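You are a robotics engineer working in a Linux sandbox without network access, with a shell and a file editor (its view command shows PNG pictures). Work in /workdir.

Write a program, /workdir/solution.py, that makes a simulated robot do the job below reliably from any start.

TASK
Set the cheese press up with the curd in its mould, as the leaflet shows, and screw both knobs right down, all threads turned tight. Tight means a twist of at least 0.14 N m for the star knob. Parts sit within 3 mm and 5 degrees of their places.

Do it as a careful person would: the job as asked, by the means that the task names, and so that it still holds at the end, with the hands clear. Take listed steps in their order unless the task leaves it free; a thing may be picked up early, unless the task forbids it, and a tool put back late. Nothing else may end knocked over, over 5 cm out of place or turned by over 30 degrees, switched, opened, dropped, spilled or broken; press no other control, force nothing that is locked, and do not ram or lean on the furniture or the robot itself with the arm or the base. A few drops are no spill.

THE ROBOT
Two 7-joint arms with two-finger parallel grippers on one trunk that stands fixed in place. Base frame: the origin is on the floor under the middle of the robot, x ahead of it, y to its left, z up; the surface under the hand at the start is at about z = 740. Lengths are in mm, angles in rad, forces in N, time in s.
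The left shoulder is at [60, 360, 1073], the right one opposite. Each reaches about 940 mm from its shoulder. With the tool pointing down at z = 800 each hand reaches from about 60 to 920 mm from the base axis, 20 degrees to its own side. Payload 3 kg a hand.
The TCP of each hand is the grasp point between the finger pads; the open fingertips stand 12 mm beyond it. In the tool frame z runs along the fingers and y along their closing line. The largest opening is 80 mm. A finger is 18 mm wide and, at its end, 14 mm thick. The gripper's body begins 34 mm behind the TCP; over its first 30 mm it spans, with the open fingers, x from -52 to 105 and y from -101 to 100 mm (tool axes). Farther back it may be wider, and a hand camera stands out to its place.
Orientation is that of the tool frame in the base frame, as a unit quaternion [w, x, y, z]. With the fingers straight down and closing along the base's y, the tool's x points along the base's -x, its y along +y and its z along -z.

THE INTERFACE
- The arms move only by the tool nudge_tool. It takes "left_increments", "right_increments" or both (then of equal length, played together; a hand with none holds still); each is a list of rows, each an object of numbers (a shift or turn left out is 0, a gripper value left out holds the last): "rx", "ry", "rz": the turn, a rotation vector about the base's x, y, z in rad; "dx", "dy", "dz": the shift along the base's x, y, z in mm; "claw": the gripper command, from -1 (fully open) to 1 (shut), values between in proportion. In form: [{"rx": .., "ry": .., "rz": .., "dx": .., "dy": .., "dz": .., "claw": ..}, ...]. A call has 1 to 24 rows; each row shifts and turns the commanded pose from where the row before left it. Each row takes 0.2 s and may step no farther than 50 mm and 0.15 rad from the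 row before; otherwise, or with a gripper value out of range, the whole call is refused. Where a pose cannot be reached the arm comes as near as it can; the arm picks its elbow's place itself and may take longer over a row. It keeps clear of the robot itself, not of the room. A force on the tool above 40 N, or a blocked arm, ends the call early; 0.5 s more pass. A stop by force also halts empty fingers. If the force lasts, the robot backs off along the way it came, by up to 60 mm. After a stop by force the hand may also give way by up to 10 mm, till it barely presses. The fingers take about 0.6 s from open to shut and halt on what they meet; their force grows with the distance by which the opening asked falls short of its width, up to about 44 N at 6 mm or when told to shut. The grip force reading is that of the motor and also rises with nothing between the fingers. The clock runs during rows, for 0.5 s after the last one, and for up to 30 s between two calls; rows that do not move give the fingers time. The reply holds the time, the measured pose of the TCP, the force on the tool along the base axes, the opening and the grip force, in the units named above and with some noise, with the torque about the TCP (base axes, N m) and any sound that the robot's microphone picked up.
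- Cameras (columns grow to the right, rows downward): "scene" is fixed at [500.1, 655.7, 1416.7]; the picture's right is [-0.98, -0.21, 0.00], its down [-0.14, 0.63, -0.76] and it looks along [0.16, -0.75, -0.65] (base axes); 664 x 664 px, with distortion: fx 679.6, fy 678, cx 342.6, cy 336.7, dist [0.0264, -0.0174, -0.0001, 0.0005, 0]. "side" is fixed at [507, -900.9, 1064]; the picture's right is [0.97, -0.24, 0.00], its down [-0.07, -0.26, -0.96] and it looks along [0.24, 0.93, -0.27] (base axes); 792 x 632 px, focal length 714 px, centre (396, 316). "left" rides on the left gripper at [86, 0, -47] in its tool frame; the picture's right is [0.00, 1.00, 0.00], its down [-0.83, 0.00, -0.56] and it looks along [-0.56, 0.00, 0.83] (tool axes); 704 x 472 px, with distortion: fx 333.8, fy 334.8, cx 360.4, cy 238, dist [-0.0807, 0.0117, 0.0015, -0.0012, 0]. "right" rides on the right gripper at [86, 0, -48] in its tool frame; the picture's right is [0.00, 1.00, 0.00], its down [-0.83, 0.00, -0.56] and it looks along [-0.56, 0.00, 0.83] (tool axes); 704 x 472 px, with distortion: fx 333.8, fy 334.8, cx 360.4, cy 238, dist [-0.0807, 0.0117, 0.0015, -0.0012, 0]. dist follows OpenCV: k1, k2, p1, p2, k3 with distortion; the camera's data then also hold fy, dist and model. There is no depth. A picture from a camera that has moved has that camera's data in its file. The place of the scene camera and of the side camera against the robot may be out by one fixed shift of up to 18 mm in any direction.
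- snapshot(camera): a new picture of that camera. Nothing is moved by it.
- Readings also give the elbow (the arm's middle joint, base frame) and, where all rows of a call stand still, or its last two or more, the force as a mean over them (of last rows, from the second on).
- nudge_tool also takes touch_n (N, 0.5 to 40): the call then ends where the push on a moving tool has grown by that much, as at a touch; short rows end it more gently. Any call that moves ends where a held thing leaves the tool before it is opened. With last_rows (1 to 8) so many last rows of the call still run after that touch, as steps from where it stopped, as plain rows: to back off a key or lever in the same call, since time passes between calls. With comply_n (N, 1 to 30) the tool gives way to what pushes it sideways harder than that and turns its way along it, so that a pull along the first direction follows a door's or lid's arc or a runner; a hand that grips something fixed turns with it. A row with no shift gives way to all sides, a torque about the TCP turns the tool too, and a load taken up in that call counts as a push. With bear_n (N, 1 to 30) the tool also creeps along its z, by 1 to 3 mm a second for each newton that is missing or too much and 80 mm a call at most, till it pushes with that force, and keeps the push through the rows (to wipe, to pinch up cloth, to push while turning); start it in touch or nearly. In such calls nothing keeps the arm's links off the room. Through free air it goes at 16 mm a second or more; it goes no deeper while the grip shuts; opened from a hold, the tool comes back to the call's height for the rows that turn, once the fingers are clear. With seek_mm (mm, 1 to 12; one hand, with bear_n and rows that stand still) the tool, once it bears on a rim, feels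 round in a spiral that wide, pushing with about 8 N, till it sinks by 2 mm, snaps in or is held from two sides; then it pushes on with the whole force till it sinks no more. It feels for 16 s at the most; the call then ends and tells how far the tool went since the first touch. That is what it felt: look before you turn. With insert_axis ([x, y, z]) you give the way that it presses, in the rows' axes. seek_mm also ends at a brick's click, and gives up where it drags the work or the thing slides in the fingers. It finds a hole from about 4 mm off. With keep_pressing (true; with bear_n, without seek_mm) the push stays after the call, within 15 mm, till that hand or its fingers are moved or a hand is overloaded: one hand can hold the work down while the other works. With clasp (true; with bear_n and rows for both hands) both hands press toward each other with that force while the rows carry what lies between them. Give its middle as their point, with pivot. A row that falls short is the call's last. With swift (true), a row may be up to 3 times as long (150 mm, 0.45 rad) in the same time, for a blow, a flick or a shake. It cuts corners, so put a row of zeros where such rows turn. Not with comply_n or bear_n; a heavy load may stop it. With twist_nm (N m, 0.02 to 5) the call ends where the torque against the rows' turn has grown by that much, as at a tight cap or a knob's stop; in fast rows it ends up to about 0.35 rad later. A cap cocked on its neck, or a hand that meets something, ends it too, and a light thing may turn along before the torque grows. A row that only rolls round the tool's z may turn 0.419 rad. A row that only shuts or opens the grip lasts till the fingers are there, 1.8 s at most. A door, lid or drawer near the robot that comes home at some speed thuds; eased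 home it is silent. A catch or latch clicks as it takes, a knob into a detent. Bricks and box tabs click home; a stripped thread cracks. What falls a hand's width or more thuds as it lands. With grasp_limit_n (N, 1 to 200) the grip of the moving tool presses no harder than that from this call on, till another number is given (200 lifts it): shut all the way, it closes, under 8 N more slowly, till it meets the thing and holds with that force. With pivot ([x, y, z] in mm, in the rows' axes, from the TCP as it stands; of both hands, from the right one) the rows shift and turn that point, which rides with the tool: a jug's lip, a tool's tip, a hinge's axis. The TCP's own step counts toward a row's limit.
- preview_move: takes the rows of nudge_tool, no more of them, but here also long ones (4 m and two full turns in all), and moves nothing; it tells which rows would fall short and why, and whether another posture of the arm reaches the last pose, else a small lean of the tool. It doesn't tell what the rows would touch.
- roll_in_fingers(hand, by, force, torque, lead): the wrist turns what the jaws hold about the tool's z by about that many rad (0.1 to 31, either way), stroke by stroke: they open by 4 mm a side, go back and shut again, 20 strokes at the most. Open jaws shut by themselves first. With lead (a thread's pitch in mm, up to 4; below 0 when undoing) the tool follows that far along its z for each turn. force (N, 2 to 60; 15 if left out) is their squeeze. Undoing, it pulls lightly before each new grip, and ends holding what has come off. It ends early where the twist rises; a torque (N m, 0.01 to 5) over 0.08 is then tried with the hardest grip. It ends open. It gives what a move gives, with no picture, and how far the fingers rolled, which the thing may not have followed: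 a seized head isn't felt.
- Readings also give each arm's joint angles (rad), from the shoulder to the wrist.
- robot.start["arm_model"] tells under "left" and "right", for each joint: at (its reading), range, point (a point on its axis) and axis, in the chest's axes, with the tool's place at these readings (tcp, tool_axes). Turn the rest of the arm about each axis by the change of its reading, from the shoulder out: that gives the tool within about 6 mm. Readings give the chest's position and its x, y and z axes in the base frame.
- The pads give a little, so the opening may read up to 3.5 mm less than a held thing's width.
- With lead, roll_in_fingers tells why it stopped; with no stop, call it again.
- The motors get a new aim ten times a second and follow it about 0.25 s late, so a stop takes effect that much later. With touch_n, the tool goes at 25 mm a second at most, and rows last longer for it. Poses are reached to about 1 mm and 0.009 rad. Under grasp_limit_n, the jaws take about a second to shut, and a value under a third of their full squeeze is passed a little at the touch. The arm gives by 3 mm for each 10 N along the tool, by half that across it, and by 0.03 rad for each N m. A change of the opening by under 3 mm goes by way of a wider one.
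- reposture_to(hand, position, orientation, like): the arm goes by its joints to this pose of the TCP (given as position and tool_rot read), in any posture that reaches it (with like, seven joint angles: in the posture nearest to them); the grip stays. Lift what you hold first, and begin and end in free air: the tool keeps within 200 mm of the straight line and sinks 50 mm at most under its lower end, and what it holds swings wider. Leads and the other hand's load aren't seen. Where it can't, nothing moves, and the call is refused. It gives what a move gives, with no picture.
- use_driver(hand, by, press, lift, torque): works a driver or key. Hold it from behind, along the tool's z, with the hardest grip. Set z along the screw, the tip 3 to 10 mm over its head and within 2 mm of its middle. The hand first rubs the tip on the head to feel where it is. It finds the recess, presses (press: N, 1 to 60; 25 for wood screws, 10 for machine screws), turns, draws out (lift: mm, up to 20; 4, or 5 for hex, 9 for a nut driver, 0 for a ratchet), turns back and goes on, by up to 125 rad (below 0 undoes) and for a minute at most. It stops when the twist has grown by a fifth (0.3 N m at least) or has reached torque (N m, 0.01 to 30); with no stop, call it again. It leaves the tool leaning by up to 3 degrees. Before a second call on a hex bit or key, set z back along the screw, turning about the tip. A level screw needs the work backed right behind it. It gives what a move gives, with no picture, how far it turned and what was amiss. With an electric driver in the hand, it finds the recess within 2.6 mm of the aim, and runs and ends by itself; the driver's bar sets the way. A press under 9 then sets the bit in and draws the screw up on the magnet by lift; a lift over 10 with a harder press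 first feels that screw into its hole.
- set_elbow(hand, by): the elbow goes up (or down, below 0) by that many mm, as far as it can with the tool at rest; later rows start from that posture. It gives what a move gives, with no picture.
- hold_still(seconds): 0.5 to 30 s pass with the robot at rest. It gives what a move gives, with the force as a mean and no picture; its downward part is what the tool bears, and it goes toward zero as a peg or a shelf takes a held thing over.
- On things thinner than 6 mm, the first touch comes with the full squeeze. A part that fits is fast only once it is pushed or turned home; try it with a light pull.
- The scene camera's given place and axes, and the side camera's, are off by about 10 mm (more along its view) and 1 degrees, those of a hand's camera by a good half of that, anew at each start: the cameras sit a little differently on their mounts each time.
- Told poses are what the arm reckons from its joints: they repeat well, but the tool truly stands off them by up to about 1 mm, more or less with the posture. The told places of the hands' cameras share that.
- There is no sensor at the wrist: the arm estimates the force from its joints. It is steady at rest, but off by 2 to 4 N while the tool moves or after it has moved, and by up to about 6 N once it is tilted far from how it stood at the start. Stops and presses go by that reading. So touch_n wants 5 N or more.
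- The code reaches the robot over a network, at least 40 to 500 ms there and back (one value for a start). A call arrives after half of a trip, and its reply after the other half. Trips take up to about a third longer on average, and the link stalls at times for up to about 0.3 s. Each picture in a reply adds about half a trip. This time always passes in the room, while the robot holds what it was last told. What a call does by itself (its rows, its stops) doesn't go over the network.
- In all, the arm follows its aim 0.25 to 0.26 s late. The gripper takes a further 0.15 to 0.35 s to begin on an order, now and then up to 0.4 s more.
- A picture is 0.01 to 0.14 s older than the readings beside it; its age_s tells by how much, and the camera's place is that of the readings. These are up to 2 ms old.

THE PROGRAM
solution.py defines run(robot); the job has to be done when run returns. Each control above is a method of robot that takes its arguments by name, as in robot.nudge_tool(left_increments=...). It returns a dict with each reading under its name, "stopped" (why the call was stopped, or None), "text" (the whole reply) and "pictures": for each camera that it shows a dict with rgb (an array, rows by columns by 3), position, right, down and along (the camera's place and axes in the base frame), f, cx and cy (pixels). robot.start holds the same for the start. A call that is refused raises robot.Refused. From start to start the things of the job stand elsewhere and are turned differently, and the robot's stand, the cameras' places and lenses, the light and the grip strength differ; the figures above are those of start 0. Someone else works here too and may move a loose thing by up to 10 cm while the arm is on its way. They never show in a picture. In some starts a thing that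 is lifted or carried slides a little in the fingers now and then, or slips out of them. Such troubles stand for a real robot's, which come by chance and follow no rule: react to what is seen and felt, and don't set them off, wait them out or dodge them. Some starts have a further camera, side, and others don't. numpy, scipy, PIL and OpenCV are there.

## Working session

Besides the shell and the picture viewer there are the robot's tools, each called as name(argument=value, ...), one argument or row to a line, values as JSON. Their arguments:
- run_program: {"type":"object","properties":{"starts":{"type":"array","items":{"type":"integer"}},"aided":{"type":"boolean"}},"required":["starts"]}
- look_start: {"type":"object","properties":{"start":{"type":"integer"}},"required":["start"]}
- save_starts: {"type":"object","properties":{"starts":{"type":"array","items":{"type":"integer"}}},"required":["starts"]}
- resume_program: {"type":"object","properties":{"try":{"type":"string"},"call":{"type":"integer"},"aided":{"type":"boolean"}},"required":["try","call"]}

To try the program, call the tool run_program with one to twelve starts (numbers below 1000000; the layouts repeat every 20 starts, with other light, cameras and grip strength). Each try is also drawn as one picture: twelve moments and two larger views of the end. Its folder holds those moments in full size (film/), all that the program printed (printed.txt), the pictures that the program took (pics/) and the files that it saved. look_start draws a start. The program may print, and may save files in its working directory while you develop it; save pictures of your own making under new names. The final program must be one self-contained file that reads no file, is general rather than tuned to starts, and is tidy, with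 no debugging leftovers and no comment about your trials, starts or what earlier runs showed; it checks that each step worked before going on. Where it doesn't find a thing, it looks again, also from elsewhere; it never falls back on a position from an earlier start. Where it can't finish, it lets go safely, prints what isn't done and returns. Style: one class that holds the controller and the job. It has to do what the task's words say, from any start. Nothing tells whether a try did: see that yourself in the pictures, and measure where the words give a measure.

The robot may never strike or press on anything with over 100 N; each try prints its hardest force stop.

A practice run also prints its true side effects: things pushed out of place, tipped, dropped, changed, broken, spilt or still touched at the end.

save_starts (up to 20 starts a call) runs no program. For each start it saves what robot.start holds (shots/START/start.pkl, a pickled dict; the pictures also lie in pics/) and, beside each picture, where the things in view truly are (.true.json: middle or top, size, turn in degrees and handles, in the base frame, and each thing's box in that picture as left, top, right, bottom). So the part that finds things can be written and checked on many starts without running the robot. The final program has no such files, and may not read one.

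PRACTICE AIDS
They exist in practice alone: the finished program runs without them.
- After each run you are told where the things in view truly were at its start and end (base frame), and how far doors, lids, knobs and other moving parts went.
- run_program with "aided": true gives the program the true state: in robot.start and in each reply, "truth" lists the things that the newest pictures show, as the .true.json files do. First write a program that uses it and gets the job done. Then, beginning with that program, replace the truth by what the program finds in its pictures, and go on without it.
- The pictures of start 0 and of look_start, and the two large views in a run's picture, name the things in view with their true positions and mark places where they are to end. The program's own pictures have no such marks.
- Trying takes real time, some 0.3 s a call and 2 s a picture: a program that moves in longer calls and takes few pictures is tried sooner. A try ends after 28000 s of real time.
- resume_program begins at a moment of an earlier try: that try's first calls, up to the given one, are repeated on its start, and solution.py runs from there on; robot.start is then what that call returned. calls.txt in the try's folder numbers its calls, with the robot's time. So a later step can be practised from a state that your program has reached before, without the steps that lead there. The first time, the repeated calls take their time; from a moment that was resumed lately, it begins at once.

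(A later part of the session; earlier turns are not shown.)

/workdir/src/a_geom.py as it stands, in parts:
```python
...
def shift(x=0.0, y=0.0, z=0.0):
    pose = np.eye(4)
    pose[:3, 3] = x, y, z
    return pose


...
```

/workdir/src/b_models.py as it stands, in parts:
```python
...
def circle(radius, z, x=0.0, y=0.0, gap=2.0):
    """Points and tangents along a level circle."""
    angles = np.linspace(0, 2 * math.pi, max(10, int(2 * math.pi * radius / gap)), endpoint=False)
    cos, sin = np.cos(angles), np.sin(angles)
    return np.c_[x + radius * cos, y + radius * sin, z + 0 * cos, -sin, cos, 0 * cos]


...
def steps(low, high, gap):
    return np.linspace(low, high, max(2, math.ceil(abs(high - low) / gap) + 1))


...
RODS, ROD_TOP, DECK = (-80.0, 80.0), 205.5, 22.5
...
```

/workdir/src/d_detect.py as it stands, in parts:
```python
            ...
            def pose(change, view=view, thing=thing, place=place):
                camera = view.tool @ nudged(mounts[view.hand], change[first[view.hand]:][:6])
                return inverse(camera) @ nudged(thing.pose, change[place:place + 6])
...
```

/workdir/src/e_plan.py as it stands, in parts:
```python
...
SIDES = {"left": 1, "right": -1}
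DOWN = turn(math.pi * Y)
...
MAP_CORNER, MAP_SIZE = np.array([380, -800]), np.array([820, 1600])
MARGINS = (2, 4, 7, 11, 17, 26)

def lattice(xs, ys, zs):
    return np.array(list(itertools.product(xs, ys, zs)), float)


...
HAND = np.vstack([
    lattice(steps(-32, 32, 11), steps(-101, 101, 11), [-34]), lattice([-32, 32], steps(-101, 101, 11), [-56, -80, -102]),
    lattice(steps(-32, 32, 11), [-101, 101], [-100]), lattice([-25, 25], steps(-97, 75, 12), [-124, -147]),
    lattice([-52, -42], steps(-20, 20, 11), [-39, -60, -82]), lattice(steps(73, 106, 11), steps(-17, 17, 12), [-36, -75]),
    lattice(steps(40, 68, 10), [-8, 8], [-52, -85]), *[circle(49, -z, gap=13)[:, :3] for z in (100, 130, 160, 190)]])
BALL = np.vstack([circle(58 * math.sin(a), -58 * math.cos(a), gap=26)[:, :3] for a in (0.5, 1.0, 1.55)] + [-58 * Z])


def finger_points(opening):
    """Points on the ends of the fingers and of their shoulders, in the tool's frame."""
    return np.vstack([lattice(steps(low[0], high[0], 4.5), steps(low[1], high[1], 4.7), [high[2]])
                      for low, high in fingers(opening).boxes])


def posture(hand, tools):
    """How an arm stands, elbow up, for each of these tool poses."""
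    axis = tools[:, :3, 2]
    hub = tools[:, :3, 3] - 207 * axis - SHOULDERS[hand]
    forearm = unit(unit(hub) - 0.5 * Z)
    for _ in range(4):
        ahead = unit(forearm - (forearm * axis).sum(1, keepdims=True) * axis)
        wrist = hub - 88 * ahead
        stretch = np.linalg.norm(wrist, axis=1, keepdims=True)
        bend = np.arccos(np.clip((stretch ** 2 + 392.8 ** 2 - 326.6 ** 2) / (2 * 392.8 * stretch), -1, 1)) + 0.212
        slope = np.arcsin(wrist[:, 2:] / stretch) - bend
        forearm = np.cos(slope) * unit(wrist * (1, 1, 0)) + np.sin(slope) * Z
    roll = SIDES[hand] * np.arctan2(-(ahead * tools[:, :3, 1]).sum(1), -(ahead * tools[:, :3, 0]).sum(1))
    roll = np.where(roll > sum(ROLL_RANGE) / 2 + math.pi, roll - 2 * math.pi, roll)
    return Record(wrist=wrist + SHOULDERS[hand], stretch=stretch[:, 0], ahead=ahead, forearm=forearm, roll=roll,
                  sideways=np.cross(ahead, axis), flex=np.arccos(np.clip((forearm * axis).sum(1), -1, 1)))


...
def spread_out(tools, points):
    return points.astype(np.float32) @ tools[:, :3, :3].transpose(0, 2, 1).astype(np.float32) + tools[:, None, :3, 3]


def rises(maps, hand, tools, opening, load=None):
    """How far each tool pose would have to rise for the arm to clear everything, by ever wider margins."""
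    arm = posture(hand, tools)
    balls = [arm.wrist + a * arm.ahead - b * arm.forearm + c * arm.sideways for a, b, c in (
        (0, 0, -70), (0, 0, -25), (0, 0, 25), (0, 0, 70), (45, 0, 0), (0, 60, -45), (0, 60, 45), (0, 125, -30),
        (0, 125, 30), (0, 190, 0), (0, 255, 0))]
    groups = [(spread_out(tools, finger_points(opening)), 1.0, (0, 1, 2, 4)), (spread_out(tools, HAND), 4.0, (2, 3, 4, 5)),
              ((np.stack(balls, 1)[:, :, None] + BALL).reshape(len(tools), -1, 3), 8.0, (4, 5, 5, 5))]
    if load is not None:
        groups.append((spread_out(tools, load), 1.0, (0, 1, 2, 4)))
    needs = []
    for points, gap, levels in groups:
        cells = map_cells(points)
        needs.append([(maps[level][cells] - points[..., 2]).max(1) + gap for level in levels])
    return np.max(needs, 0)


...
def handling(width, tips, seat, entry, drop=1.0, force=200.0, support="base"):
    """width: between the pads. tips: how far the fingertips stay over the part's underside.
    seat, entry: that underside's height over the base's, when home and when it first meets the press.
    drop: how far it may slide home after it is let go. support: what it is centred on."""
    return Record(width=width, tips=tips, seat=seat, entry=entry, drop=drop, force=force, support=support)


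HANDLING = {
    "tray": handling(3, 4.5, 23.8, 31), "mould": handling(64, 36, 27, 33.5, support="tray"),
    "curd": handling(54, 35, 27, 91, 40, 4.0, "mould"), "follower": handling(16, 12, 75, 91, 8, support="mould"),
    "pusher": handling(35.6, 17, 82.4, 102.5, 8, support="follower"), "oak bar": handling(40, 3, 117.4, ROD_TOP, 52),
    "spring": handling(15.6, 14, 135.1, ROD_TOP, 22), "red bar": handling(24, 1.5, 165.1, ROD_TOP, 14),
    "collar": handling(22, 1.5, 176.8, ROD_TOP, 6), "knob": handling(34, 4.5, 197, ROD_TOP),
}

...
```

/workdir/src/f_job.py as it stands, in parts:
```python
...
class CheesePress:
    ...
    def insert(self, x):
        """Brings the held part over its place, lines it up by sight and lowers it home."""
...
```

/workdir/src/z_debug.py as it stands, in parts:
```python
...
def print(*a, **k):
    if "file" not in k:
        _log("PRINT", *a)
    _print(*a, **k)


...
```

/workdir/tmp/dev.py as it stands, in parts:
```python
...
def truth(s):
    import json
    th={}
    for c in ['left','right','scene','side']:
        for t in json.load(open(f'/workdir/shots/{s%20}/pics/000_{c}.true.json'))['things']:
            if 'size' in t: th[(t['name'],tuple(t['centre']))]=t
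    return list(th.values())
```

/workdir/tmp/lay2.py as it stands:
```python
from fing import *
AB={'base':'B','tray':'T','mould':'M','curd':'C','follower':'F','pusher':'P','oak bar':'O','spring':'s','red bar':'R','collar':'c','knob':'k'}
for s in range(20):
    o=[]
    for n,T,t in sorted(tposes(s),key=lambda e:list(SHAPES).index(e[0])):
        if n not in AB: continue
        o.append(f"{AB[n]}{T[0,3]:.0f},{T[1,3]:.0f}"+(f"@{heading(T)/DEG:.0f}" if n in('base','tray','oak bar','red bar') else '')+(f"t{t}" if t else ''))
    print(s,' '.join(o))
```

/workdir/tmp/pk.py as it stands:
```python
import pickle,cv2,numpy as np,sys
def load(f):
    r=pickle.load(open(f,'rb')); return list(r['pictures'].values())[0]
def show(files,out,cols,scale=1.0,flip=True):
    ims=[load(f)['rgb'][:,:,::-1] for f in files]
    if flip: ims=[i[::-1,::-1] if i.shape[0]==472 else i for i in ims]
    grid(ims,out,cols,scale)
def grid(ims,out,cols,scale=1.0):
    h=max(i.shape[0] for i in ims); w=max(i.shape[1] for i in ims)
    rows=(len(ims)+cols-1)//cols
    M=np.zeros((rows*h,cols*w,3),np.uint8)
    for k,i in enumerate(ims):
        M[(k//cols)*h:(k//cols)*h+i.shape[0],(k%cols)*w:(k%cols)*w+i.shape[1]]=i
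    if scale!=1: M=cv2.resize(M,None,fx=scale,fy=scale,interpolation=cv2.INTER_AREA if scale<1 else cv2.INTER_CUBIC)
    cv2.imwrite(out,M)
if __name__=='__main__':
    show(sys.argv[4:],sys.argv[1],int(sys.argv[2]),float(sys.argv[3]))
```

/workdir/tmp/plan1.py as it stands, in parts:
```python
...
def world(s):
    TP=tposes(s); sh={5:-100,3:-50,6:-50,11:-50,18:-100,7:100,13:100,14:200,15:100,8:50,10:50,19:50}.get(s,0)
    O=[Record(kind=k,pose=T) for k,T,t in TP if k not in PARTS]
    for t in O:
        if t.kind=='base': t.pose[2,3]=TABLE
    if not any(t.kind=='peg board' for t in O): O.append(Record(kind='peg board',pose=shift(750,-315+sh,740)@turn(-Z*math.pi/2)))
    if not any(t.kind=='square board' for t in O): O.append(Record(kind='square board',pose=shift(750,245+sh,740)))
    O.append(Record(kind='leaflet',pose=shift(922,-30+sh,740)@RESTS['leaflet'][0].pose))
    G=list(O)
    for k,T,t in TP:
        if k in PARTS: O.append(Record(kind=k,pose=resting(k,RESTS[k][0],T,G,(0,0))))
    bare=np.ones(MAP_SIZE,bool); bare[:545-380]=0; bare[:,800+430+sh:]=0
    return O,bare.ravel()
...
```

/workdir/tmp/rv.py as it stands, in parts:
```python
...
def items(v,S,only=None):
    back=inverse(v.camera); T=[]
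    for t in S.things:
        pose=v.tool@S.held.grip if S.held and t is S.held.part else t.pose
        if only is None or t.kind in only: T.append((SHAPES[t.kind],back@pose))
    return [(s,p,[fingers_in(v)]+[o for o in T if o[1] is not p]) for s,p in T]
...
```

```bash
cd /workdir && python3 tmp/lay2.py | cut -c1-330; ls start0 start0/pics; cat tmp/fing.py | head -30
```

```text
0 B603,-19@90 T810,290@-92 M858,148 C676,321 F568,177 P797,57 O922,-325@-175t3 s836,-440 s565,-230 R785,-315@-90 c672,-203 c718,-263 k570,-176 k611,-274t7
1 B783,14@-179 T779,326@-45 M815,181 C571,251 F578,-47 P689,-111 O850,-315@-90 s645,-22 s716,-344 R785,-315@-90 c928,-303 c669,-398 k594,-146 k576,-319
2 B761,24@0 T866,328@172 M801,182 C683,342 F673,183 P624,-162 O947,-380@-115 s816,-110 s605,-81 R785,-315@-90 c605,-40 c777,-140 k565,-256 k650,-396
3 B771,-96@-89 T887,257@102t5 M766,143 C568,303 F587,16 P604,160t17 O919,-434@-147t3 s557,-328 s553,-110 R785,-367@-90 c564,-281 c696,-521 k601,-215 k635,-386
4 B651,-69@-10 T894,308@148t7 M837,171 C678,348 F639,72 P877,-45 O738,-497@-102t3 s844,-402 s668,-226 R566,-393@-77 c846,-251 c592,-193 k570,-255 k781,-349
5 B695,-115@36 T812,226@0 M843,92 C660,234 F694,87 P598,151 O851,-410@-90 s678,-485 s797,-561 R786,-411@-90 c746,-553 c560,-515 k734,-273 k578,-406
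6 B765,-90@-90 T836,262@6 M866,96t12 C682,297 F623,-5 P878,-136 O917,-402@-24t4 s832,-497 s593,-346 R747,-447@-87 c591,-266 c648,-579 k650,-266 k622,-494
7 B795,54@-82 T838,393@-103 M748,233 C675,427 F578,403 P584,163 O792,-160@3 s603,78 s673,-378 R763,-310@-90 c826,-347 c681,-261 k574,-161 k563,-363
8 B718,5@92 T589,233@-110t4 M720,178 C675,377 F817,206 P603,390 O890,-316@129t5 s865,-92 s552,-280 R773,-262@-93 c651,-252 c693,-419 k572,-204 k626,-319
9 B696,-60@-74 T890,318@-167t7 M797,188 C675,327 F572,134 P792,103t15 O831,-206@90 s882,-181 s751,-324 R785,-315@-90 c819,-472 c565,-292 k634,-302 k605,-375t6
10 B778,21@89 T891,367@-159t7 M855,222 C578,306 F588,87 P584,166 O592,-207@98t8 s690,-172 s778,-173 R675,-428@-24 c710,-249 c612,-66 k660,-225 k793,-278
11 B785,-83@97 T895,284@74t5 M843,117 C675,277 F608,156t11 P618,-177 O670,-526@-3 s859,-227 s672,-232 R785,-365@-90 c820,-492 c926,-346 k566,-289 k643,-374
12 B753,-43@3 T866,278@-126 M751,144 C687,319 F569,329 P579,-118 O911,-354@-161t4 s563,52 s549,-190 R785,-315@-90 c703,-475 c801,-455 k679,-207 k673,-263
13 B755,1@-177 T819,416@-93 M766,243 C686,449 F607,358t9 P632,159 O912,-204@-4t3 s796,-355 s809,101 R576,24@113 c570,-182 c665,-224 k720,-287 k582,-311
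14 B767,158@-93 T824,509@87 M809,339 C649,522 F584,234 P615,142 O887,-175@81t11 s819,-118 s656,-29 R563,8@-74 c877,59 c665,-274 k622,-130 k794,-190
15 B686,75@7 T811,386@-92 M839,233 C677,417 F598,226t9 P599,464 O688,-420@21 s783,-112 s873,33 R845,-222@-174 c585,-117 c819,-107 k695,-74 k610,-240t7
16 B782,-47@-82 T808,263@80 M773,137 C675,312 F606,96t10 P680,207 O847,-315@-92 s673,56 s620,-10 R782,-313@-92 c635,-61 c614,-161 k627,-253 k606,-408t8
17 B765,-40@-88 T719,197@119 M874,136t11 C575,270 F596,60 P877,32 O905,-349@147t4 s557,-381 s581,-425 R785,-315@-90 c788,-181 c625,-191t25 k561,-272 k665,-310
18 B680,-106@167 T835,230@87 M734,45 C680,222 F601,100 P629,-256 O889,-510@-111t8 s787,-518 s884,-205 R669,-574@-178 c671,-421 c648,-469 k568,-256 k565,-352
19 B759,12@64 T903,300@91t5 M701,202 C675,377 F598,282t9 P590,63 O893,-350@91t14 s611,-101 s737,-423 R785,-265@-90 c675,-247 c604,-377 k570,-152 k570,-285
start0:
pics

start0/pics:
000_left.json
000_left.png
000_right.json
000_right.png
000_scene.json
000_scene.png
000_side.json
000_side.png
from dev import *
from scipy.spatial import cKDTree
NAME={'cheese press base':'base','whey tray':'tray','cheese mould':'mould','fresh curd':'curd','cheese follower':'follower','pusher block':'pusher','oak pressure bar':'oak bar','press spring':'spring','red cross bar':'red bar','brass collar':'collar','star knob':'knob','cheese mould board':'square board','press spring board':'peg board'}
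def tposes(s):
    return [(NAME[t['name']],shift(*t['centre'])@turn(Z*(t['yaw']+30*('knob' in t['name']))*DEG)@shift(0,11 if 'tray' in t['name'] else 0,-t['size'][2]/2),t['tilt']) for t in truth(s) if t['name'] in NAME]
if __name__=='__main__':
  M0,E0,P0=pickle.load(open('tmp/dims.pkl','rb'))
  ims=[]
  for f in ['runs/004_start0/left3.pkl','runs/004_start0/left4.pkl']:
    v=loadv(f); print(v.opening); w=v.opening/2; a=8.75
    ed=[]
    for s in(1,-1):
        for A,B in [((a,9.6,-7),(a,9.6,8)),((a,8.6,-7),(-a,8.6,-7)),((-a,.3,-7),(-a,8,-7)),((a-1,.5,11),(a-1,9,11)),((-a,0,-7),(-a,0,0)),((a,0,-7),(a,9,-7))]:
            ed.append(line((A[0],s*(w+A[1]),A[2]),(B[0],s*(w+B[1]),B[2]),1))
    sh=model(ed); C=inverse(nudged(CAMERA_MOUNT,np.r_[1.475,-0.029,2.441,-.0033,-.003,-.0078]))
    for s in(1,-1):
        c=project(v,carry(C,[0,s*(w+6),0])); ims.append(overlay(v,[(sh,C,[])],600,box=(c[0],c[1],130),gamma=.6))
  grid(ims,'tmp/m1.png',2)
```

```bash
cd /workdir && cut -c1-260 runs/009_start0/log.txt | sed -n '231,290p'; cat runs/009_start0/printed.txt | tail -20 | cut -c1-300; ls runs/009_start0
```

```text
[474]     fit_held knob 0.77 [ 0.02 -0.   -0.01][0. 0. 0.]
[474]     fit_standing base n2 0.77 [ 0.02 -0.54  0.01][-0.1  0.  -0.1]
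[474]     fit_rod_tops 0.52 [0.07 0.51 0.05][0. 0. 0.]
[477]    stroke 119.99999999999999 239.99999999999997
[478]       turned 0.33 [601.9, -98.0, 953.3] F [0.3, -0.1, 4.0] T [-0.06, 0.19, 0.01] w 34.0 44.2 None
[482]     shut w 34.8 g 11.9
[482]       shut   0.33 [602.4, -98.7, 954.5] F [-1.6, -2.3, -2.8] T [0.31, -0.18, 0.01] w 34.8 11.9 None
[483]       turned 1.00 [601.9, -97.8, 953.3] F [-3.8, 3.7, -0.5] T [0.01, 0.09, -0.08] w 34.8 12.3 None
[487]     shut w 34.8 g 12.3
[487]       shut   1.00 [602.4, -98.6, 953.0] F [1.2, -2.1, -2.7] T [0.14, 0.05, -0.05] w 34.8 12.3 None
[488]       turned 1.67 [601.8, -98.0, 952.1] F [-4.2, -1.5, -1.5] T [0.21, -0.09, 0.01] w 34.8 12.5 None
[492]     shut w 34.8 g 12.8
[492]       shut   1.67 [602.7, -98.9, 951.7] F [-0.1, -1.7, -1.8] T [0.13, 0.02, -0.01] w 34.8 12.8 None
[493]       turned 2.34 [601.9, -97.5, 950.8] F [-1.1, 1.0, -1.4] T [-0.03, 0.0, -0.11] w 34.8 13.4 None
[497]     shut w 34.8 g 13.0
[497]       shut   2.34 [602.5, -99.1, 950.9] F [-1.9, -2.3, -2.2] T [0.41, 0.0, -0.08] w 34.8 13.0 None
[498]       turned 3.00 [601.9, -97.7, 949.9] F [-1.2, -4.8, 1.3] T [0.22, 0.09, -0.22] w 34.8 12.8 None
[502]     shut w 34.8 g 12.7
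[502]       shut   3.00 [602.6, -98.7, 950.4] F [-0.6, 0.3, -3.2] T [-0.05, -0.09, -0.09] w 34.8 12.7 None
[503]       turned 3.67 [602.1, -98.0, 949.5] F [-1.6, 0.3, -2.0] T [0.04, -0.1, -0.21] w 34.8 12.1 None
[507]     shut w 34.8 g 12.1
[507]       shut   3.67 [602.0, -99.0, 948.3] F [-1.4, -1.3, -1.8] T [0.18, -0.22, -0.07] w 34.8 12.1 None
[508]       turned 4.34 [601.8, -98.3, 947.5] F [-2.4, -5.3, -1.4] T [0.22, -0.14, -0.05] w 34.5 12.8 None
[512]     shut w 34.8 g 12.9
[512]       shut   4.34 [602.9, -99.2, 948.2] F [-2.0, -3.9, -2.3] T [0.09, -0.04, -0.08] w 34.8 12.9 None
[513]       turned 5.01 [602.0, -97.3, 947.2] F [-2.7, -4.3, -2.0] T [0.14, -0.09, -0.07] w 34.8 12.1 None
[517]     shut w 34.8 g 12.7
[517]       shut   5.01 [603.0, -99.1, 947.1] F [-1.6, -3.6, -2.6] T [0.01, -0.16, -0.08] w 34.8 12.7 None
[518]       turned 5.67 [601.9, -97.3, 946.5] F [1.6, -1.9, -3.0] T [-0.06, -0.06, -0.15] w 34.8 12.0 None
[522]     shut w 34.5 g 12.2
[522]       shut   5.67 [602.6, -98.8, 945.7] F [-0.3, -0.2, -1.9] T [-0.08, 0.05, -0.13] w 34.5 12.2 None
[523]   ! nudge_tool stopped in row 11 (right hand): the torque grew by the amount asked; the commanded pose is now the measured one [] [601.4, -98.5, 945.1] F [-2.4, -3.1, -2.3] w 33.8
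[523]       turned 6.12 [601.4, -98.5, 945.1] F [-2.4, -3.1, -2.3] T [0.35, 0.31, -0.36] w 33.8 11.7 stopped in row 11 (right hand): the torque grew by the amount asked; the commanded pose is now the measured one
[527]     shut w 33.5 g 12.8
[527]       shut   6.12 [601.9, -98.4, 945.2] F [-0.9, -0.1, -0.5] T [0.04, -0.15, -0.2] w 33.5 12.8 None
[528]   ! nudge_tool stopped in row 3 (right hand): the torque grew by the amount asked; the commanded pose is now the measured one [] [602.0, -98.3, 945.3] F [-2.1, 1.2, -1.8] w 34.5
[528]       turned 7.16 [602.0, -98.3, 945.3] F [-2.1, 1.2, -1.8] T [0.13, -0.19, -0.13] w 34.5 16.5 stopped in row 3 (right hand): the torque grew by the amount asked; the commanded pose is now the measured one
[532]     shut w 34.8 g 11.9
[532]       shut   7.16 [601.4, -98.5, 944.0] F [-5.0, -1.8, -1.0] T [0.11, -0.17, -0.18] w 34.8 11.9 None
[533]   ! nudge_tool stopped in row 3 (right hand): the torque grew by the amount asked; the commanded pose is now the measured one [] [601.9, -96.3, 943.9] F [-0.8, 0.6, 0.2] w 33.8
[533]       turned 8.21 [601.9, -96.3, 943.9] F [-0.8, 0.6, 0.2] T [0.09, 0.13, -0.02] w 33.8 12.7 stopped in row 3 (right hand): the torque grew by the amount asked; the commanded pose is now the measured one
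[537]     shut w 34.5 g 12.5
[537]       shut   8.21 [601.2, -98.4, 943.3] F [-5.1, -2.5, -0.6] T [0.14, -0.11, -0.1] w 34.5 12.5 None
[538]   ! nudge_tool stopped in row 3 (right hand): the torque grew by the amount asked; the commanded pose is now the measured one [] [602.1, -96.2, 943.2] F [-1.8, -0.4, -2.6] w 34.2
[538]       turned 9.29 [602.1, -96.2, 943.2] F [-1.8, -0.4, -2.6] T [0.2, -0.19, 0.03] w 34.2 14.0 stopped in row 3 (right hand): the torque grew by the amount asked; the commanded pose is now the measured one
[542]     shut w 34.5 g 12.5
[542]       shut   9.29 [601.2, -98.6, 940.2] F [-4.3, -1.6, -2.8] T [0.04, 0.03, 0.02] w 34.5 12.5 None
[543]   ! nudge_tool stopped in row 2 (right hand): the torque grew by the amount asked; the commanded pose is now the measured one [] [601.3, -98.7, 940.1] F [-3.3, -0.6, -1.8] w 34.5
[543]       turned 10.29 [601.3, -98.7, 940.1] F [-3.3, -0.6, -1.8] T [0.12, -0.02, 0.06] w 34.5 12.3 stopped in row 2 (right hand): the torque grew by the amount asked; the commanded pose is now the measured one
[543]     let go [-80.   -0.  181.6] h-0.0 t0.0 F [-3.3, -0.6, -1.8]
[547]     fit_standing knob n1 0.25 [-0.38  1.97 -1.19][-0.8 -0.4  1.5]
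[547] == knob 80.0 t=980.6 cpu=38
[547]     plan_move knob right cost 0.4 lean 6 open 54 spot None
[548]   short right [-10.24 174.79 142.  ][   8.5    4.2 -107.4] goal [ 610.14 -274.09  832.9 ] stretch [462.8] roll [-0.15] q [-0.705, 1.724, 1.876, 1.915, -1.58, 1.82, -3.641]
[551]   short right [-11.94 173.89 141.4 ][   8.2    3.7 -106.9] goal [ 610.14 -274.09  832.9 ] stretch [462.8] roll [-0.15] q [-0.707, 1.717, 1.873, 1.918, -1.576, 1.822, -3.648]
[553]     sure knob [ 608.1 -269.   740. ] h-37.8 t1.6 0.22 0.86 False
[553]   search knob
[556]   short right [-55.99 -66.74 -44.91][ -9.7  -8.4 -62.5] goal [ 653.99  -33.36 1019.21] stretch [654.41] roll [0.74] q [-0.707, 1.717, 1.873, 1.918, -1.574, 1.822, -3.646]
[560]   short right [-58.22  91.44 -44.91][  -5.4  -13.5 -116.6] goal [ 656.22 -191.54 1019.21] stretch [617.06] roll [-0.27] q [-0.707, 1.717, 1.873, 1.918, -1.574, 1.822, -3.646]
[563]   short right [-211.7   199.9    -8.25][ -1.   -1.9 -82.7] goal [ 809.7  -300.    982.55] stretch [700.77] roll [0.08] q [-0.707, 1.717, 1.873, 1.918, -1.574, 1.822, -3.646]
Setback: the knob is nowhere to be seen
Setback: the knob is nowhere to be seen
Setback: the knob is nowhere to be seen
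bare.png
calls.txt
film
film.png
log.txt
looks.pkl
pics
printed.txt
solution.py
```

```bash
cd /workdir && cut -c1-220 runs/009_start5/log.txt | grep -v "fit_held\|fit_standing\|fit_rod" | sed -n '18,100p'
```

```text
[27]     left [-4.68 -2.24  7.04][ 0.1 -0.1 -0.6]
[27]     right [ 2.42  6.22 -0.98][0.  0.2 0.4]
[27] == tray 0 t=39.1 cpu=22
[27]     plan_move tray left cost 1.6 lean -0 open 17 spot None
[34]     sure tray [812.6 226.1 748.7] h-0.4 t0.0 0.80 0.68 True
[37]     sure tray [812.6 226.1 748.8] h-0.4 t0.0 0.44 0.50 True
[40]     shut w 0.0 g 16.2
[40] PRINT Setback: the fingers missed the tray
[40]   search tray
[54]     sure tray [760.  187.4 748.6] h1.1 t0.1 0.80 0.70 True
[54] == tray 0 t=100.8 cpu=24
[54]     plan_move tray left cost 1.6 lean -0 open 17 spot None
[59]     sure tray [760.1 187.7 748.7] h1.0 t0.0 0.81 0.69 True
[62]     sure tray [760.2 187.6 748.9] h0.9 t0.1 0.74 0.69 True
[65]     shut w 2.9 g 20.5
[68]   insert
[82]     let go [-0.1  0.2 23.9] h-0.3 t0.3 F [-0.3, 0.1, -0.6]
[86] == mould 0 t=146.9 cpu=25
[86]     plan_move mould left cost 6.6 lean -12 open 80 spot None
[91]     sure mould [843.5  92.1 748.3] h-0.0 t0.1 0.78 0.62 True
[94]     sure mould [843.5  92.3 748.3] h0.0 t0.1 0.71 0.63 True
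[97]     shut w 63.1 g 20.6
[100]   insert
[114]     let go [-0.   0.2 30.7] h-30.1 t0.4 F [0.4, 0.3, 0.3]
[118] == curd 0 t=187.8 cpu=26
[118]     plan_move curd left cost 2.8 lean 6 open 74 spot None
[123]     sure curd [659.9 234.3 748.1] h-0.0 t0.0 0.71 0.52 True
[126]     sure curd [659.9 234.4 748. ] h-0.0 t0.0 0.68 0.47 True
[129]     shut w 51.1 g 1.8
[132]   insert
[132] PRINT Setback: the curd can't be fitted the way it is held
[132] == curd 0 t=206.8 cpu=26
[132]   insert
[132] PRINT Setback: the curd can't be fitted the way it is held
[132] == curd 0 t=206.8 cpu=27
[132]   insert
[132] PRINT Setback: the curd can't be fitted the way it is held
[132] end t 206.8 cpu 26.563649034
```

View /workdir/start0/pics/000_scene.png

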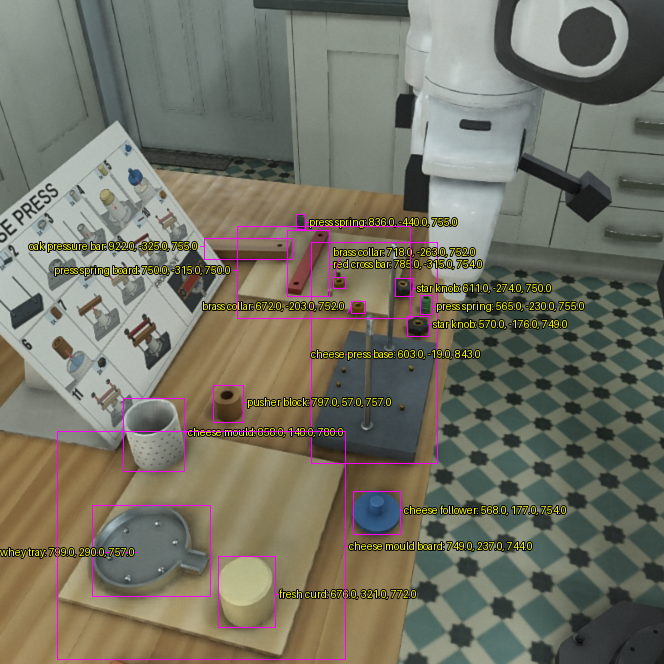

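```bash
cd /workdir && sed -n '28,40p' runs/009_start0/calls.txt | cut -c1-250; python3 - <<'E'
import pickle,numpy as np,glob
s=pickle.load(open('shots/0/start.pkl','rb'))
for h in ('left','right'):
    m=s['arm_model'][h]
    print(h,{k:v for k,v in m.items() if k!='joints'})
    for j in m.get('joints',[]): print(j)
for st in range(12):
    P=pickle.load(open(f'tmp/found{st}.pkl','rb'))
    T=P if isinstance(P,list) else P[0] if isinstance(P,tuple) else P
    print(st,[(t.kind,t.pose[:3,3].round(0).tolist(),round(float(np.degrees(np.arctan2(t.pose[1,0],t.pose[0,0]))))) for t in T if t.kind in('leaflet','square board','peg board')])
E
```

```text
28 76.1 s nudge_tool
29 81.8 s nudge_tool
30 83.1 s nudge_tool
31 84.7 s nudge_tool
32 86.0 s nudge_tool
33 87.3 s hold_still
34 87.7 s snapshot
35 90.1 s nudge_tool
36 91.5 s hold_still
37 91.8 s snapshot
38 93.3 s nudge_tool
39 95.6 s nudge_tool
40 97.0 s nudge_tool
left {'at': [0.35552, -0.16476, 0.09442, 2.19981, 0.01693, 1.10689, 0.44157], 'range': [[-2.86234, 2.86234], [-1.72788, 1.72788], [-2.86234, 2.86234], [0.10472, 3.03687], [-2.86234, 2.86234], [-0.57596, 3.12414], [-3.64774, 2.07694]], 'point': [[60.0, 360.0, 0.0], [60.0, 360.0, 0.0], [11.4, 378.0, 311.7], [84.6, 342.6, 325.2], [427.9, 179.0, 226.8], [427.9, 179.0, 226.8], [507.4, 141.5, 119.7]], 'axis': [[0.0, 0.0, -1.0], [0.348, 0.9375, 0.0], [0.1538, -0.0571, -0.9864], [0.4337, 0.9009, 0.0155], [-0.8084, 0.3814, 0.4483], [0.4269, 0.9043, 0.0004], [0.0008, -0.0008, 1.0]], 'slides': [False, False, False, False, False, False, False], 'tcp': [507.3, 141.6, 19.7], 'tool_axes': [[-1.0, -0.0005, 0.0008], [-0.0005, 1.0, 0.0008], [-0.0008, 0.0008, -1.0]]}
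right {'at': [0.10105, 0.0356, 0.08709, 2.2342, -0.00401, 0.87232, 0.19007], 'range': [[-2.86234, 2.86234], [-1.72788, 1.72788], [-2.86234, 2.86234], [0.10472, 3.03687], [-2.86234, 2.86234], [-0.57596, 3.12414], [-3.64774, 2.07694]], 'point': [[60.0, -360.0, 0.0], [60.0, -360.0, 0.0], [71.2, -358.9, 315.8], [152.2, -343.4, 312.9], [493.0, -278.0, 129.0], [493.0, -278.0, 129.0], [579.4, -261.3, 21.9]], 'axis': [[0.0, 0.0, 1.0], [-0.1009, 0.9949, 0.0], [0.0355, 0.0036, 0.9994], [-0.187, 0.9824, 0.0031], [0.7517, 0.1451, -0.6434], [-0.1895, 0.9819, 0.0], [-0.0004, 0.0, -1.0]], 'slides': [False, False, False, False, False, False, False], 'tcp': [579.4, -261.3, -78.1], 'tool_axes': [[-1.0, -0.0006, 0.0004], [-0.0006, 1.0, 0.0], [-0.0004, 0.0, -1.0]]}Traceback (most recent call last):
  File "<stdin>", line 10, in <module>
AttributeError: 'str' object has no attribute 'kind'. Did you mean: 'find'?
```

```bash
cd /workdir && cat tmp/det2.py; python3 - <<'E'
import pickle
P=pickle.load(open(f'tmp/found0.pkl','rb'))
print(type(P),[type(p) for p in P], list(P)[:3] if isinstance(P,dict) else '')
E
grep -h "short" runs/009_start{5,7,10}/log.txt | cut -c1-250 | head -20
```

```text
from det1 import *
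def find_all(V):
    P={}; M={v.hand:inverse(v.tool)@v.camera for v in V}
    R={}; O=[]
    for kind in (*GROUNDS,'leaflet',*PARTS):
        R[kind]=detect(kind,V,P,PARTS.get(kind,1),others=O); O+=R[kind]
    face_pins(R['base'][0],V); fp=[]
    things=[t for k in R for t in R[k][:PARTS.get(k,1)]]
    M=adjust(V,M,[t for t in things if t.kind!='leaflet' and t.share>0.5])
    for v in V: v.camera=v.tool@M[v.hand]
    return R,M,fp
if __name__=='__main__':
  for s in [int(a) for a in sys.argv[1:]] or STARTS:
    t0=time.time(); V=survey(s); TP=tposes(s); out=[]
    R,M,fp=find_all(V); pickle.dump((R,M),open(f'tmp/found{s}.pkl','wb'))
    for k in R:
        n=PARTS.get(k,1); o=k[:4]
        for t in R[k][:n]:
            c=carry(t.pose,[0,-11*(k=='tray'),0])+t.pose[:3,2]*{'base':103,'peg board':10}.get(k,SHAPES[k].height/2)
            TT=[(np.linalg.norm((carry(T,[0,-11*(k=='tray'),{'base':103,'peg board':10}.get(k,SHAPES[k].height/2)])-c)),T,tl) for kk,T,tl in TP if kk==k]
            o+=f" {100*t.share:.0f}"
            if TT:
                e,T,tl=min(TT,key=lambda e:e[0]); te=angle_between(t.pose[:3,2],Z)/DEG-tl; ye=wrap((heading(t.pose)-heading(T))*{'knob':6,'oak bar':2,'red bar':2,'square board':4,'peg board':2}.get(k,1))/{'knob':6,'oak bar':2,'red bar':2,'square board':4,'peg board':2}.get(k,1)/DEG
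                if e>1.6 or abs(te)>2.5 or (k not in ROUND and abs(ye)>(5 if k=='knob' else 1.5)): o+=f"!e{e:.1f}t{te:.0f}/{tl}y{ye:.0f}"
        if len(R[k])>n: o+=f"({100*R[k][n].share:.0f},{100*R[k][n].colour:.0f})"
        out.append(o)
    print(s,'%.0fs'%(time.time()-t0),np.round(fp,2),' '.join(out),flush=True)
<class 'tuple'> [<class 'dict'>, <class 'dict'>] 
[232]   short left [-14.18   3.77  -0.7 ][ 0.  -0.1 -0.2] goal [ 843.48  103.83 1008.5 ] stretch [733.93] roll [-1.17] q [0.124, 1.148, 0.55, 0.504, -0.36, 1.47, -1.073]
[233]   short left [-13.18   4.57  -0.48][-0.1 -0.2 -0.2] goal [ 843.48  103.83 1008.38] stretch [733.91] roll [-1.17] q [0.138, 1.164, 0.532, 0.469, -0.347, 1.48, -1.08]
```

```bash
cd /workdir && python3 - <<'E'
import pickle,numpy as np
for st in [*range(4),*range(24,32)]:
    R,M=pickle.load(open(f'tmp/found{st}.pkl','rb'))
    print(st%20,[(t.kind[:4],t.pose[:3,3].round(0).tolist(),round(float(np.degrees(np.arctan2(t.pose[1,0],t.pose[0,0]))))) for k in('leaflet','square board','peg board') for t in R[k][:1]])
E
python3 - <<'E'
import sys; sys.path.insert(0,'/workdir/tmp')
from dev import *
for s in range(20):
    print(s,[(t['name'],t['centre'],t['yaw']) for t in truth(s) if 'board' in t['name'] or 'shirt' in t['name'] or 'leaf' in t['name']])
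E
```

```text
0 [('leaf', [918.0, -62.0, 744.0], 0), ('squa', [749.0, 236.0, 738.0], -2), ('peg ', [750.0, -315.0, 739.0], -90)]
1 [('leaf', [917.0, -21.0, 744.0], -2), ('squa', [753.0, 254.0, 739.0], -3), ('peg ', [750.0, -315.0, 740.0], -90)]
2 [('leaf', [917.0, -12.0, 742.0], 0), ('squa', [761.0, 264.0, 740.0], 3), ('peg ', [750.0, -315.0, 739.0], -90)]
3 [('leaf', [919.0, -63.0, 744.0], 3), ('squa', [746.0, 205.0, 739.0], -2), ('peg ', [750.0, -367.0, 739.0], -90)]
4 [('leaf', [920.0, -35.0, 745.0], 1), ('squa', [748.0, 262.0, 739.0], -4), ('peg ', [751.0, -316.0, 739.0], -90)]
5 [('leaf', [918.0, -152.0, 745.0], 1), ('squa', [741.0, 159.0, 739.0], 5), ('peg ', [751.0, -410.0, 739.0], -90)]
6 [('leaf', [920.0, -83.0, 741.0], 0), ('squa', [751.0, 210.0, 739.0], -3), ('peg ', [759.0, -341.0, 738.0], -91)]
7 [('leaf', [920.0, 65.0, 743.0], 0), ('squa', [750.0, 345.0, 740.0], 0), ('peg ', [750.0, -215.0, 740.0], -90)]
8 [('leaf', [905.0, 39.0, 743.0], -2), ('squa', [750.0, 295.0, 739.0], 0), ('peg ', [750.0, -265.0, 739.0], -90)]
9 [('leaf', [919.0, -22.0, 744.0], -3), ('squa', [750.0, 244.0, 739.0], 0), ('peg ', [750.0, -316.0, 739.0], -90)]
10 [('leaf', [920.0, 17.0, 744.0], 0), ('squa', [752.0, 299.0, 740.0], 1), ('peg ', [750.0, -265.0, 739.0], -90)]
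11 [('leaf', [920.0, -83.0, 744.0], 0), ('squa', [751.0, 195.0, 739.0], 0), ('peg ', [751.0, -365.0, 739.0], -90)]
0 [('press spring board', [750.0, -315.0, 750.0], -90.0), ('cheese mould board', [749.0, 237.0, 744.0], -92.0)]
1 [('press spring board', [750.0, -315.0, 750.0], -90.0), ('cheese mould board', [753.0, 254.0, 744.0], -93.0)]
2 [('cheese mould board', [761.0, 264.0, 744.0], -87.0)]
3 [('press spring board', [750.0, -367.0, 750.0], -90.0)]
4 [('cheese mould board', [747.0, 261.0, 744.0], -94.0), ('press spring board', [750.0, -315.0, 750.0], -90.0)]
5 [('press spring board', [751.0, -411.0, 750.0], -90.0), ('cheese mould board', [741.0, 159.0, 744.0], -85.0)]
6 [('press spring board', [760.0, -342.0, 750.0], -91.0), ('cheese mould board', [752.0, 210.0, 744.0], -94.0)]
7 [('cheese mould board', [750.0, 345.0, 744.0], -90.0), ('press spring board', [750.0, -215.0, 750.0], -90.0)]
8 [('cheese mould board', [750.0, 295.0, 744.0], -90.0), ('press spring board', [750.0, -265.0, 750.0], -90.0)]
9 [('cheese mould board', [750.0, 245.0, 744.0], -90.0), ('press spring board', [750.0, -315.0, 750.0], -90.0)]
10 [('cheese mould board', [752.0, 299.0, 744.0], -89.0), ('press spring board', [750.0, -265.0, 750.0], -90.0)]
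11 [('cheese mould board', [750.0, 195.0, 744.0], -90.0)]
12 [('press spring board', [750.0, -315.0, 750.0], -90.0), ('cheese mould board', [757.0, 233.0, 744.0], -93.0)]
13 [('press spring board', [750.0, -215.0, 750.0], -90.0), ('cheese mould board', [757.0, 364.0, 744.0], -93.0)]
14 [('press spring board', [750.0, -115.0, 750.0], -90.0), ('cheese mould board', [730.0, 447.0, 744.0], -85.0)]
15 [('press spring board', [750.0, -215.0, 750.0], -90.0), ('cheese mould board', [750.0, 333.0, 744.0], -92.0)]
16 [('cheese mould board', [750.0, 230.0, 744.0], -90.0), ('press spring board', [747.0, -312.0, 750.0], -92.0)]
17 [('cheese mould board', [750.0, 245.0, 744.0], -90.0), ('press spring board', [750.0, -315.0, 750.0], -90.0)]
18 [('press spring board', [757.0, -413.0, 750.0], -92.0), ('cheese mould board', [755.0, 140.0, 744.0], -90.0)]
19 [('press spring board', [750.0, -265.0, 750.0], -90.0), ('cheese mould board', [750.0, 295.0, 744.0], -90.0)]
```

```bash
cd /workdir && python3 - <<'E'
import re
s=open('src/e_plan.py').read()
s=s.replace('''BALL = np.vstack([circle(58 * math.sin(a), -58 * math.cos(a), gap=26)[:, :3] for a in (0.5, 1.0, 1.55)] + [-58 * Z])
''','''# Points on the wrist, from its middle: toward the hand, along the tool, and toward the arm's inner side.
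WRIST = np.vstack([*[circle(52, z, gap=14)[:, :3] for z in steps(-56, 114, 15)], circle(40, 130, gap=14)[:, :3],
                   lattice([20, 35, 50], [52], steps(-48, 48, 16))])
WRIST = WRIST[WRIST[:, 1] > -36]
# Points on the forearm: toward the inner side, across, and back from the wrist.
FOREARM = np.vstack([circle(54, back, inner, gap=17)[:, :3] for back in steps(35, 300, 22)
                     for inner in {max(0, 76 - 0.29 * back), 0}])
''')
s=s.replace('''                  sideways=np.cross(ahead, axis), flex''','''                  inner=SIDES[hand] * np.cross(axis, ahead), flex''')
old=s[s.index('    balls = [arm.wrist'):s.index('    if load is not None:')]
s=s.replace(old,'''    frames = [np.stack([*axes, arm.wrist], 2) for axes in (
        (arm.ahead, tools[:, :3, 2], arm.inner), (arm.inner, np.cross(arm.forearm, arm.inner), -arm.forearm))]
    groups = [(spread_out(tools, finger_points(opening)), 1.0, (0, 1, 2, 4)), (spread_out(tools, HAND), 4.0, (2, 3, 4, 5)),
              (spread_out(frames[0], WRIST), 6.0, (3, 4, 5, 6)), (spread_out(frames[1], FOREARM), 6.0, (3, 4, 5, 6))]
''')
s=s.replace("MARGINS = (2, 4, 7, 11, 17, 26)","MARGINS = (2, 4, 7, 11, 17, 26, 40)")
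open('src/e_plan.py','w').write(s)
s=open('tmp/plan1.py').read()
s=s.replace("shift(922,-30+sh,740)","shift(905 if s==8 else 919,{0:-62,1:-21,2:-12,3:-63,4:-35,5:-152,6:-83,7:65,8:39,9:-22,10:17,11:-83}.get(s,-30+sh),741)")
open('tmp/plan1.py','w').write(s)
s=open('src/e_plan.py').read()
s=s.replace('''    "tray": handling(3, 4.5, 23.8, 31), "mould": handling(64, 36, 27, 33.5, support="tray"),
    "curd": handling(54, 35, 27, 91, 40, 4.0, "mould"), "follower": handling(16, 12, 75, 91, 8, support="mould"),
    "pusher": handling(35.6, 17, 82.4, 102.5, 8, support="follower"), "oak bar": handling(40, 3, 117.4, ROD_TOP, 52),
    "spring": handling(15.6, 14, 135.1, ROD_TOP, 22), "red bar": handling(24, 1.5, 165.1, ROD_TOP, 14),
    "collar": handling(22, 1.5, 176.8, ROD_TOP, 6), "knob": handling(34, 4.5, 197, ROD_TOP),
''','''    "tray": handling(3, 4.5, 23.8, 31), "mould": handling(64, 36, 27.2, 33.5, support="tray"),
    "curd": handling(54, 35, 27.2, 91.2, 40, 4.0, "mould"), "follower": handling(16, 12, 75.7, 91.2, 8, support="mould"),
    "pusher": handling(35.6, 17, 83.1, 103.3, 8, support="follower"), "oak bar": handling(40, 3, 118.4, ROD_TOP, 52),
    "spring": handling(15.6, 14, 136.3, ROD_TOP, 22), "red bar": handling(24, 1.5, 166.4, ROD_TOP, 14),
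    "collar": handling(22, 1.5, 178.1, ROD_TOP, 6), "knob": handling(34, 4.5, 196.7, ROD_TOP),
''')
open('src/e_plan.py','w').write(s)
E
python3 - <<'E'
import sys; sys.path.insert(0,'/workdir/tmp')
from dev import *
print(len(WRIST),len(FOREARM),len(HAND))
for h in SIDES:
    a=posture(h,(shift(700,360*SIDES[h],800)@DOWN)[None]); print(h,a.inner,a.ahead,a.forearm)
E
export OMP_NUM_THREADS=1 OPENBLAS_NUM_THREADS=1; (python3 tmp/plan1.py 0 1 2 3 4 5 6 7 8 9 > tmp/o1.txt &  python3 tmp/plan1.py 10 11 12 13 14 15 16 17 18 19 > tmp/o2.txt; wait); cat tmp/o1.txt tmp/o2.txt
```

```text
257 494 508
left [[ 0. -1.  0.]] [[1. 0. 0.]] [[ 0.585  0.    -0.811]]
right [[-0.  1. -0.]] [[1. 0. 0.]] [[ 0.585  0.    -0.811]]
0 5s tra:L6<15 mou:L6<-18@790,240>L0 cur:L2d30 fol:L0d5 pus:L3<-6 oak:R7<18d52 spr:R1d13 spr:R1<6d13 red:R0 col:R1<12 col:R0 kno:R2<6 kno:R2
1 5s tra:L10<-15 mou:L1<-6 cur:L3<-6d30 fol:L1<-6d5 pus:L1<-12d7 oak:R9<18d17 spr:L8<-30d10 spr:R1d13 red:R1<9 col:R11<36 col:R0 kno:Linf<-24 kno:R0
2 5s tra:L10<-15 mou:L0<-6 cur:L2<6d30 fol:L1<6d5 pus:L0<-6 oak:Linf<-18 spr:R1d13 spr:R6<30d10 red:R1<9 col:R0 col:R4<30 kno:R0 kno:R8@650,-140>L4<-24
3 7s tra:L12<-15@630,-80>R4 mou:L4@610,-60>R0 cur:L6@590,-60>R2d30 fol:R0d5 pus:R0 oak:R13<-18@650,-560>R2<9d28 spr:R2<-6d13 spr:R1<6d13 red:R0 col:R1<12 col:R0 kno:R1<-12 kno:R0
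4 5s tra:L12<15@790,320>L4<15 mou:L1<-6 cur:L2d30 fol:L0d5 pus:Linf<-30 oak:R2<9d28 spr:R1d13 spr:R1<6d13 red:R0<9 col:R0 col:R1<12 kno:R0 kno:R0
5 4s tra:L2 mou:L6<-12 cur:L3<-6d30 fol:R1<6d5 pus:R0 oak:R8<9d28 spr:R1d13 spr:R1d13 red:R0 col:R0 col:R0 kno:R3<12 kno:R0
6 5s tra:L7 mou:L10<-30@630,-160>R0 cur:L6@610,-80>R2d30 fol:R0d5 pus:Linf<-30 oak:R7<18d52 spr:R2<-12d15 spr:R1<6d13 red:R0 col:R1<6 col:R0 kno:R1<12 kno:R0
7 7s tra:L4 mou:L3<-6 cur:L3<-6d30 fol:L1<-6d5 pus:L1<-6 oak:R9@610,-20>L4<-9d46 spr:L1d13 spr:R3<-18d16 red:R6@630,-40>L2<-9 col:R4<30 col:R2<18 kno:L0 kno:R2<-18
8 4s tra:L6<15 mou:L0 cur:L2d30 fol:L1<-6d5 pus:L0 oak:R11<-18d49 spr:Linf<-30 spr:R2<-12d15 red:R0 col:R0 col:R1<12 kno:R0 kno:R1<-12
9 5s tra:L12<15@690,200>L4 mou:L0 cur:L2d30 fol:L0d5 pus:L6<-30@790,220>L0 oak:R8<18d33 spr:R11<42d11 spr:R1d13 red:R0 col:R0<6 col:R0<6 kno:R0 kno:R2
10 5s tra:L9<-15@770,300>L2 mou:L4<-6 cur:L3<-6d30 fol:L1<-6d5 pus:L1<-6 oak:L5<-9d49 spr:R1<-6d13 spr:L3<24d14 red:R3<-18d5 col:R0<6 col:R3<24 kno:R0<-6 kno:R5<-24
11 7s tra:L9<-15@630,-80>R2 mou:L6<-18@610,-80>R1 cur:L6@650,20>R2<-6d30 fol:R1<-6d5 pus:R0<6 oak:R6<18d12 spr:Linf<-30 spr:R2<12d15 red:R1 col:R7<30 col:R3<18 kno:R0 kno:R1<-12
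12 4s tra:L9@770,260>L4 mou:L3<6 cur:L3<6d30 fol:L1<6d5 pus:R0 oak:R7<-18d52 spr:L1d13 spr:R4<-24d14 red:R0 col:R0 col:R2<24 kno:R0 kno:R3<-24
13 4s tra:L6 mou:L1<-6 cur:L2<6d30 fol:L0<6d5 pus:L0<6 oak:R7<18d52 spr:L5<-30d16 spr:R1d13 red:R1<9 col:R3<30 col:L0 kno:R5<-24 kno:R0
14 6s tra:L6 mou:L0 cur:L2d30 fol:L0d5 pus:L0 oak:Linf<-18 spr:L1d13 spr:R3<-18d15 red:L0 col:Linf<-24 col:R1<18 kno:L0 kno:R3<-24
15 4s tra:L6<15 mou:L1<6 cur:L2d30 fol:L0<6d5 pus:L0 oak:R2<9d28 spr:R1d13 spr:Linf<-30 red:R1<9 col:R0 col:R2<18 kno:R2<6 kno:L3<18
16 5s tra:Linf<-15 mou:L6<-6@670,-120>R2 cur:L7<-12d30 fol:R1<-6d5 pus:L3<-12d7 oak:R9<18d17 spr:L1<-6d13 spr:R1<-6d13 red:R2<-9 col:L0<6 col:R0<6 kno:R2<-18 kno:R3<24
17 5s tra:L6<15 mou:L9<-30@650,-100>R0 cur:L5<-6d30 fol:R1<-6d5 pus:Linf<-30 oak:R8<18d50 spr:R3<-12d15 spr:R1d13 red:R1 col:Linf<-24 col:R1<-18 kno:R2<-12 kno:R0<6
18 5s tra:L10<15 mou:L0<-6 cur:L2<6d30 fol:R0d5 pus:R0 oak:Linf<-18 spr:R10<42d13 spr:R1d13 red:R0 col:R0 col:R0 kno:R0 kno:R0<6
19 6s tra:L9<30@790,260>L2 mou:L1 cur:L2<6d30 fol:L1<6d5 pus:L0<6 oak:Linf<-18 spr:R1d13 spr:R5<30d10 red:R1<-9d4 col:R0 col:R3<30 kno:R0 kno:R5@570,-220>L1<-6
```

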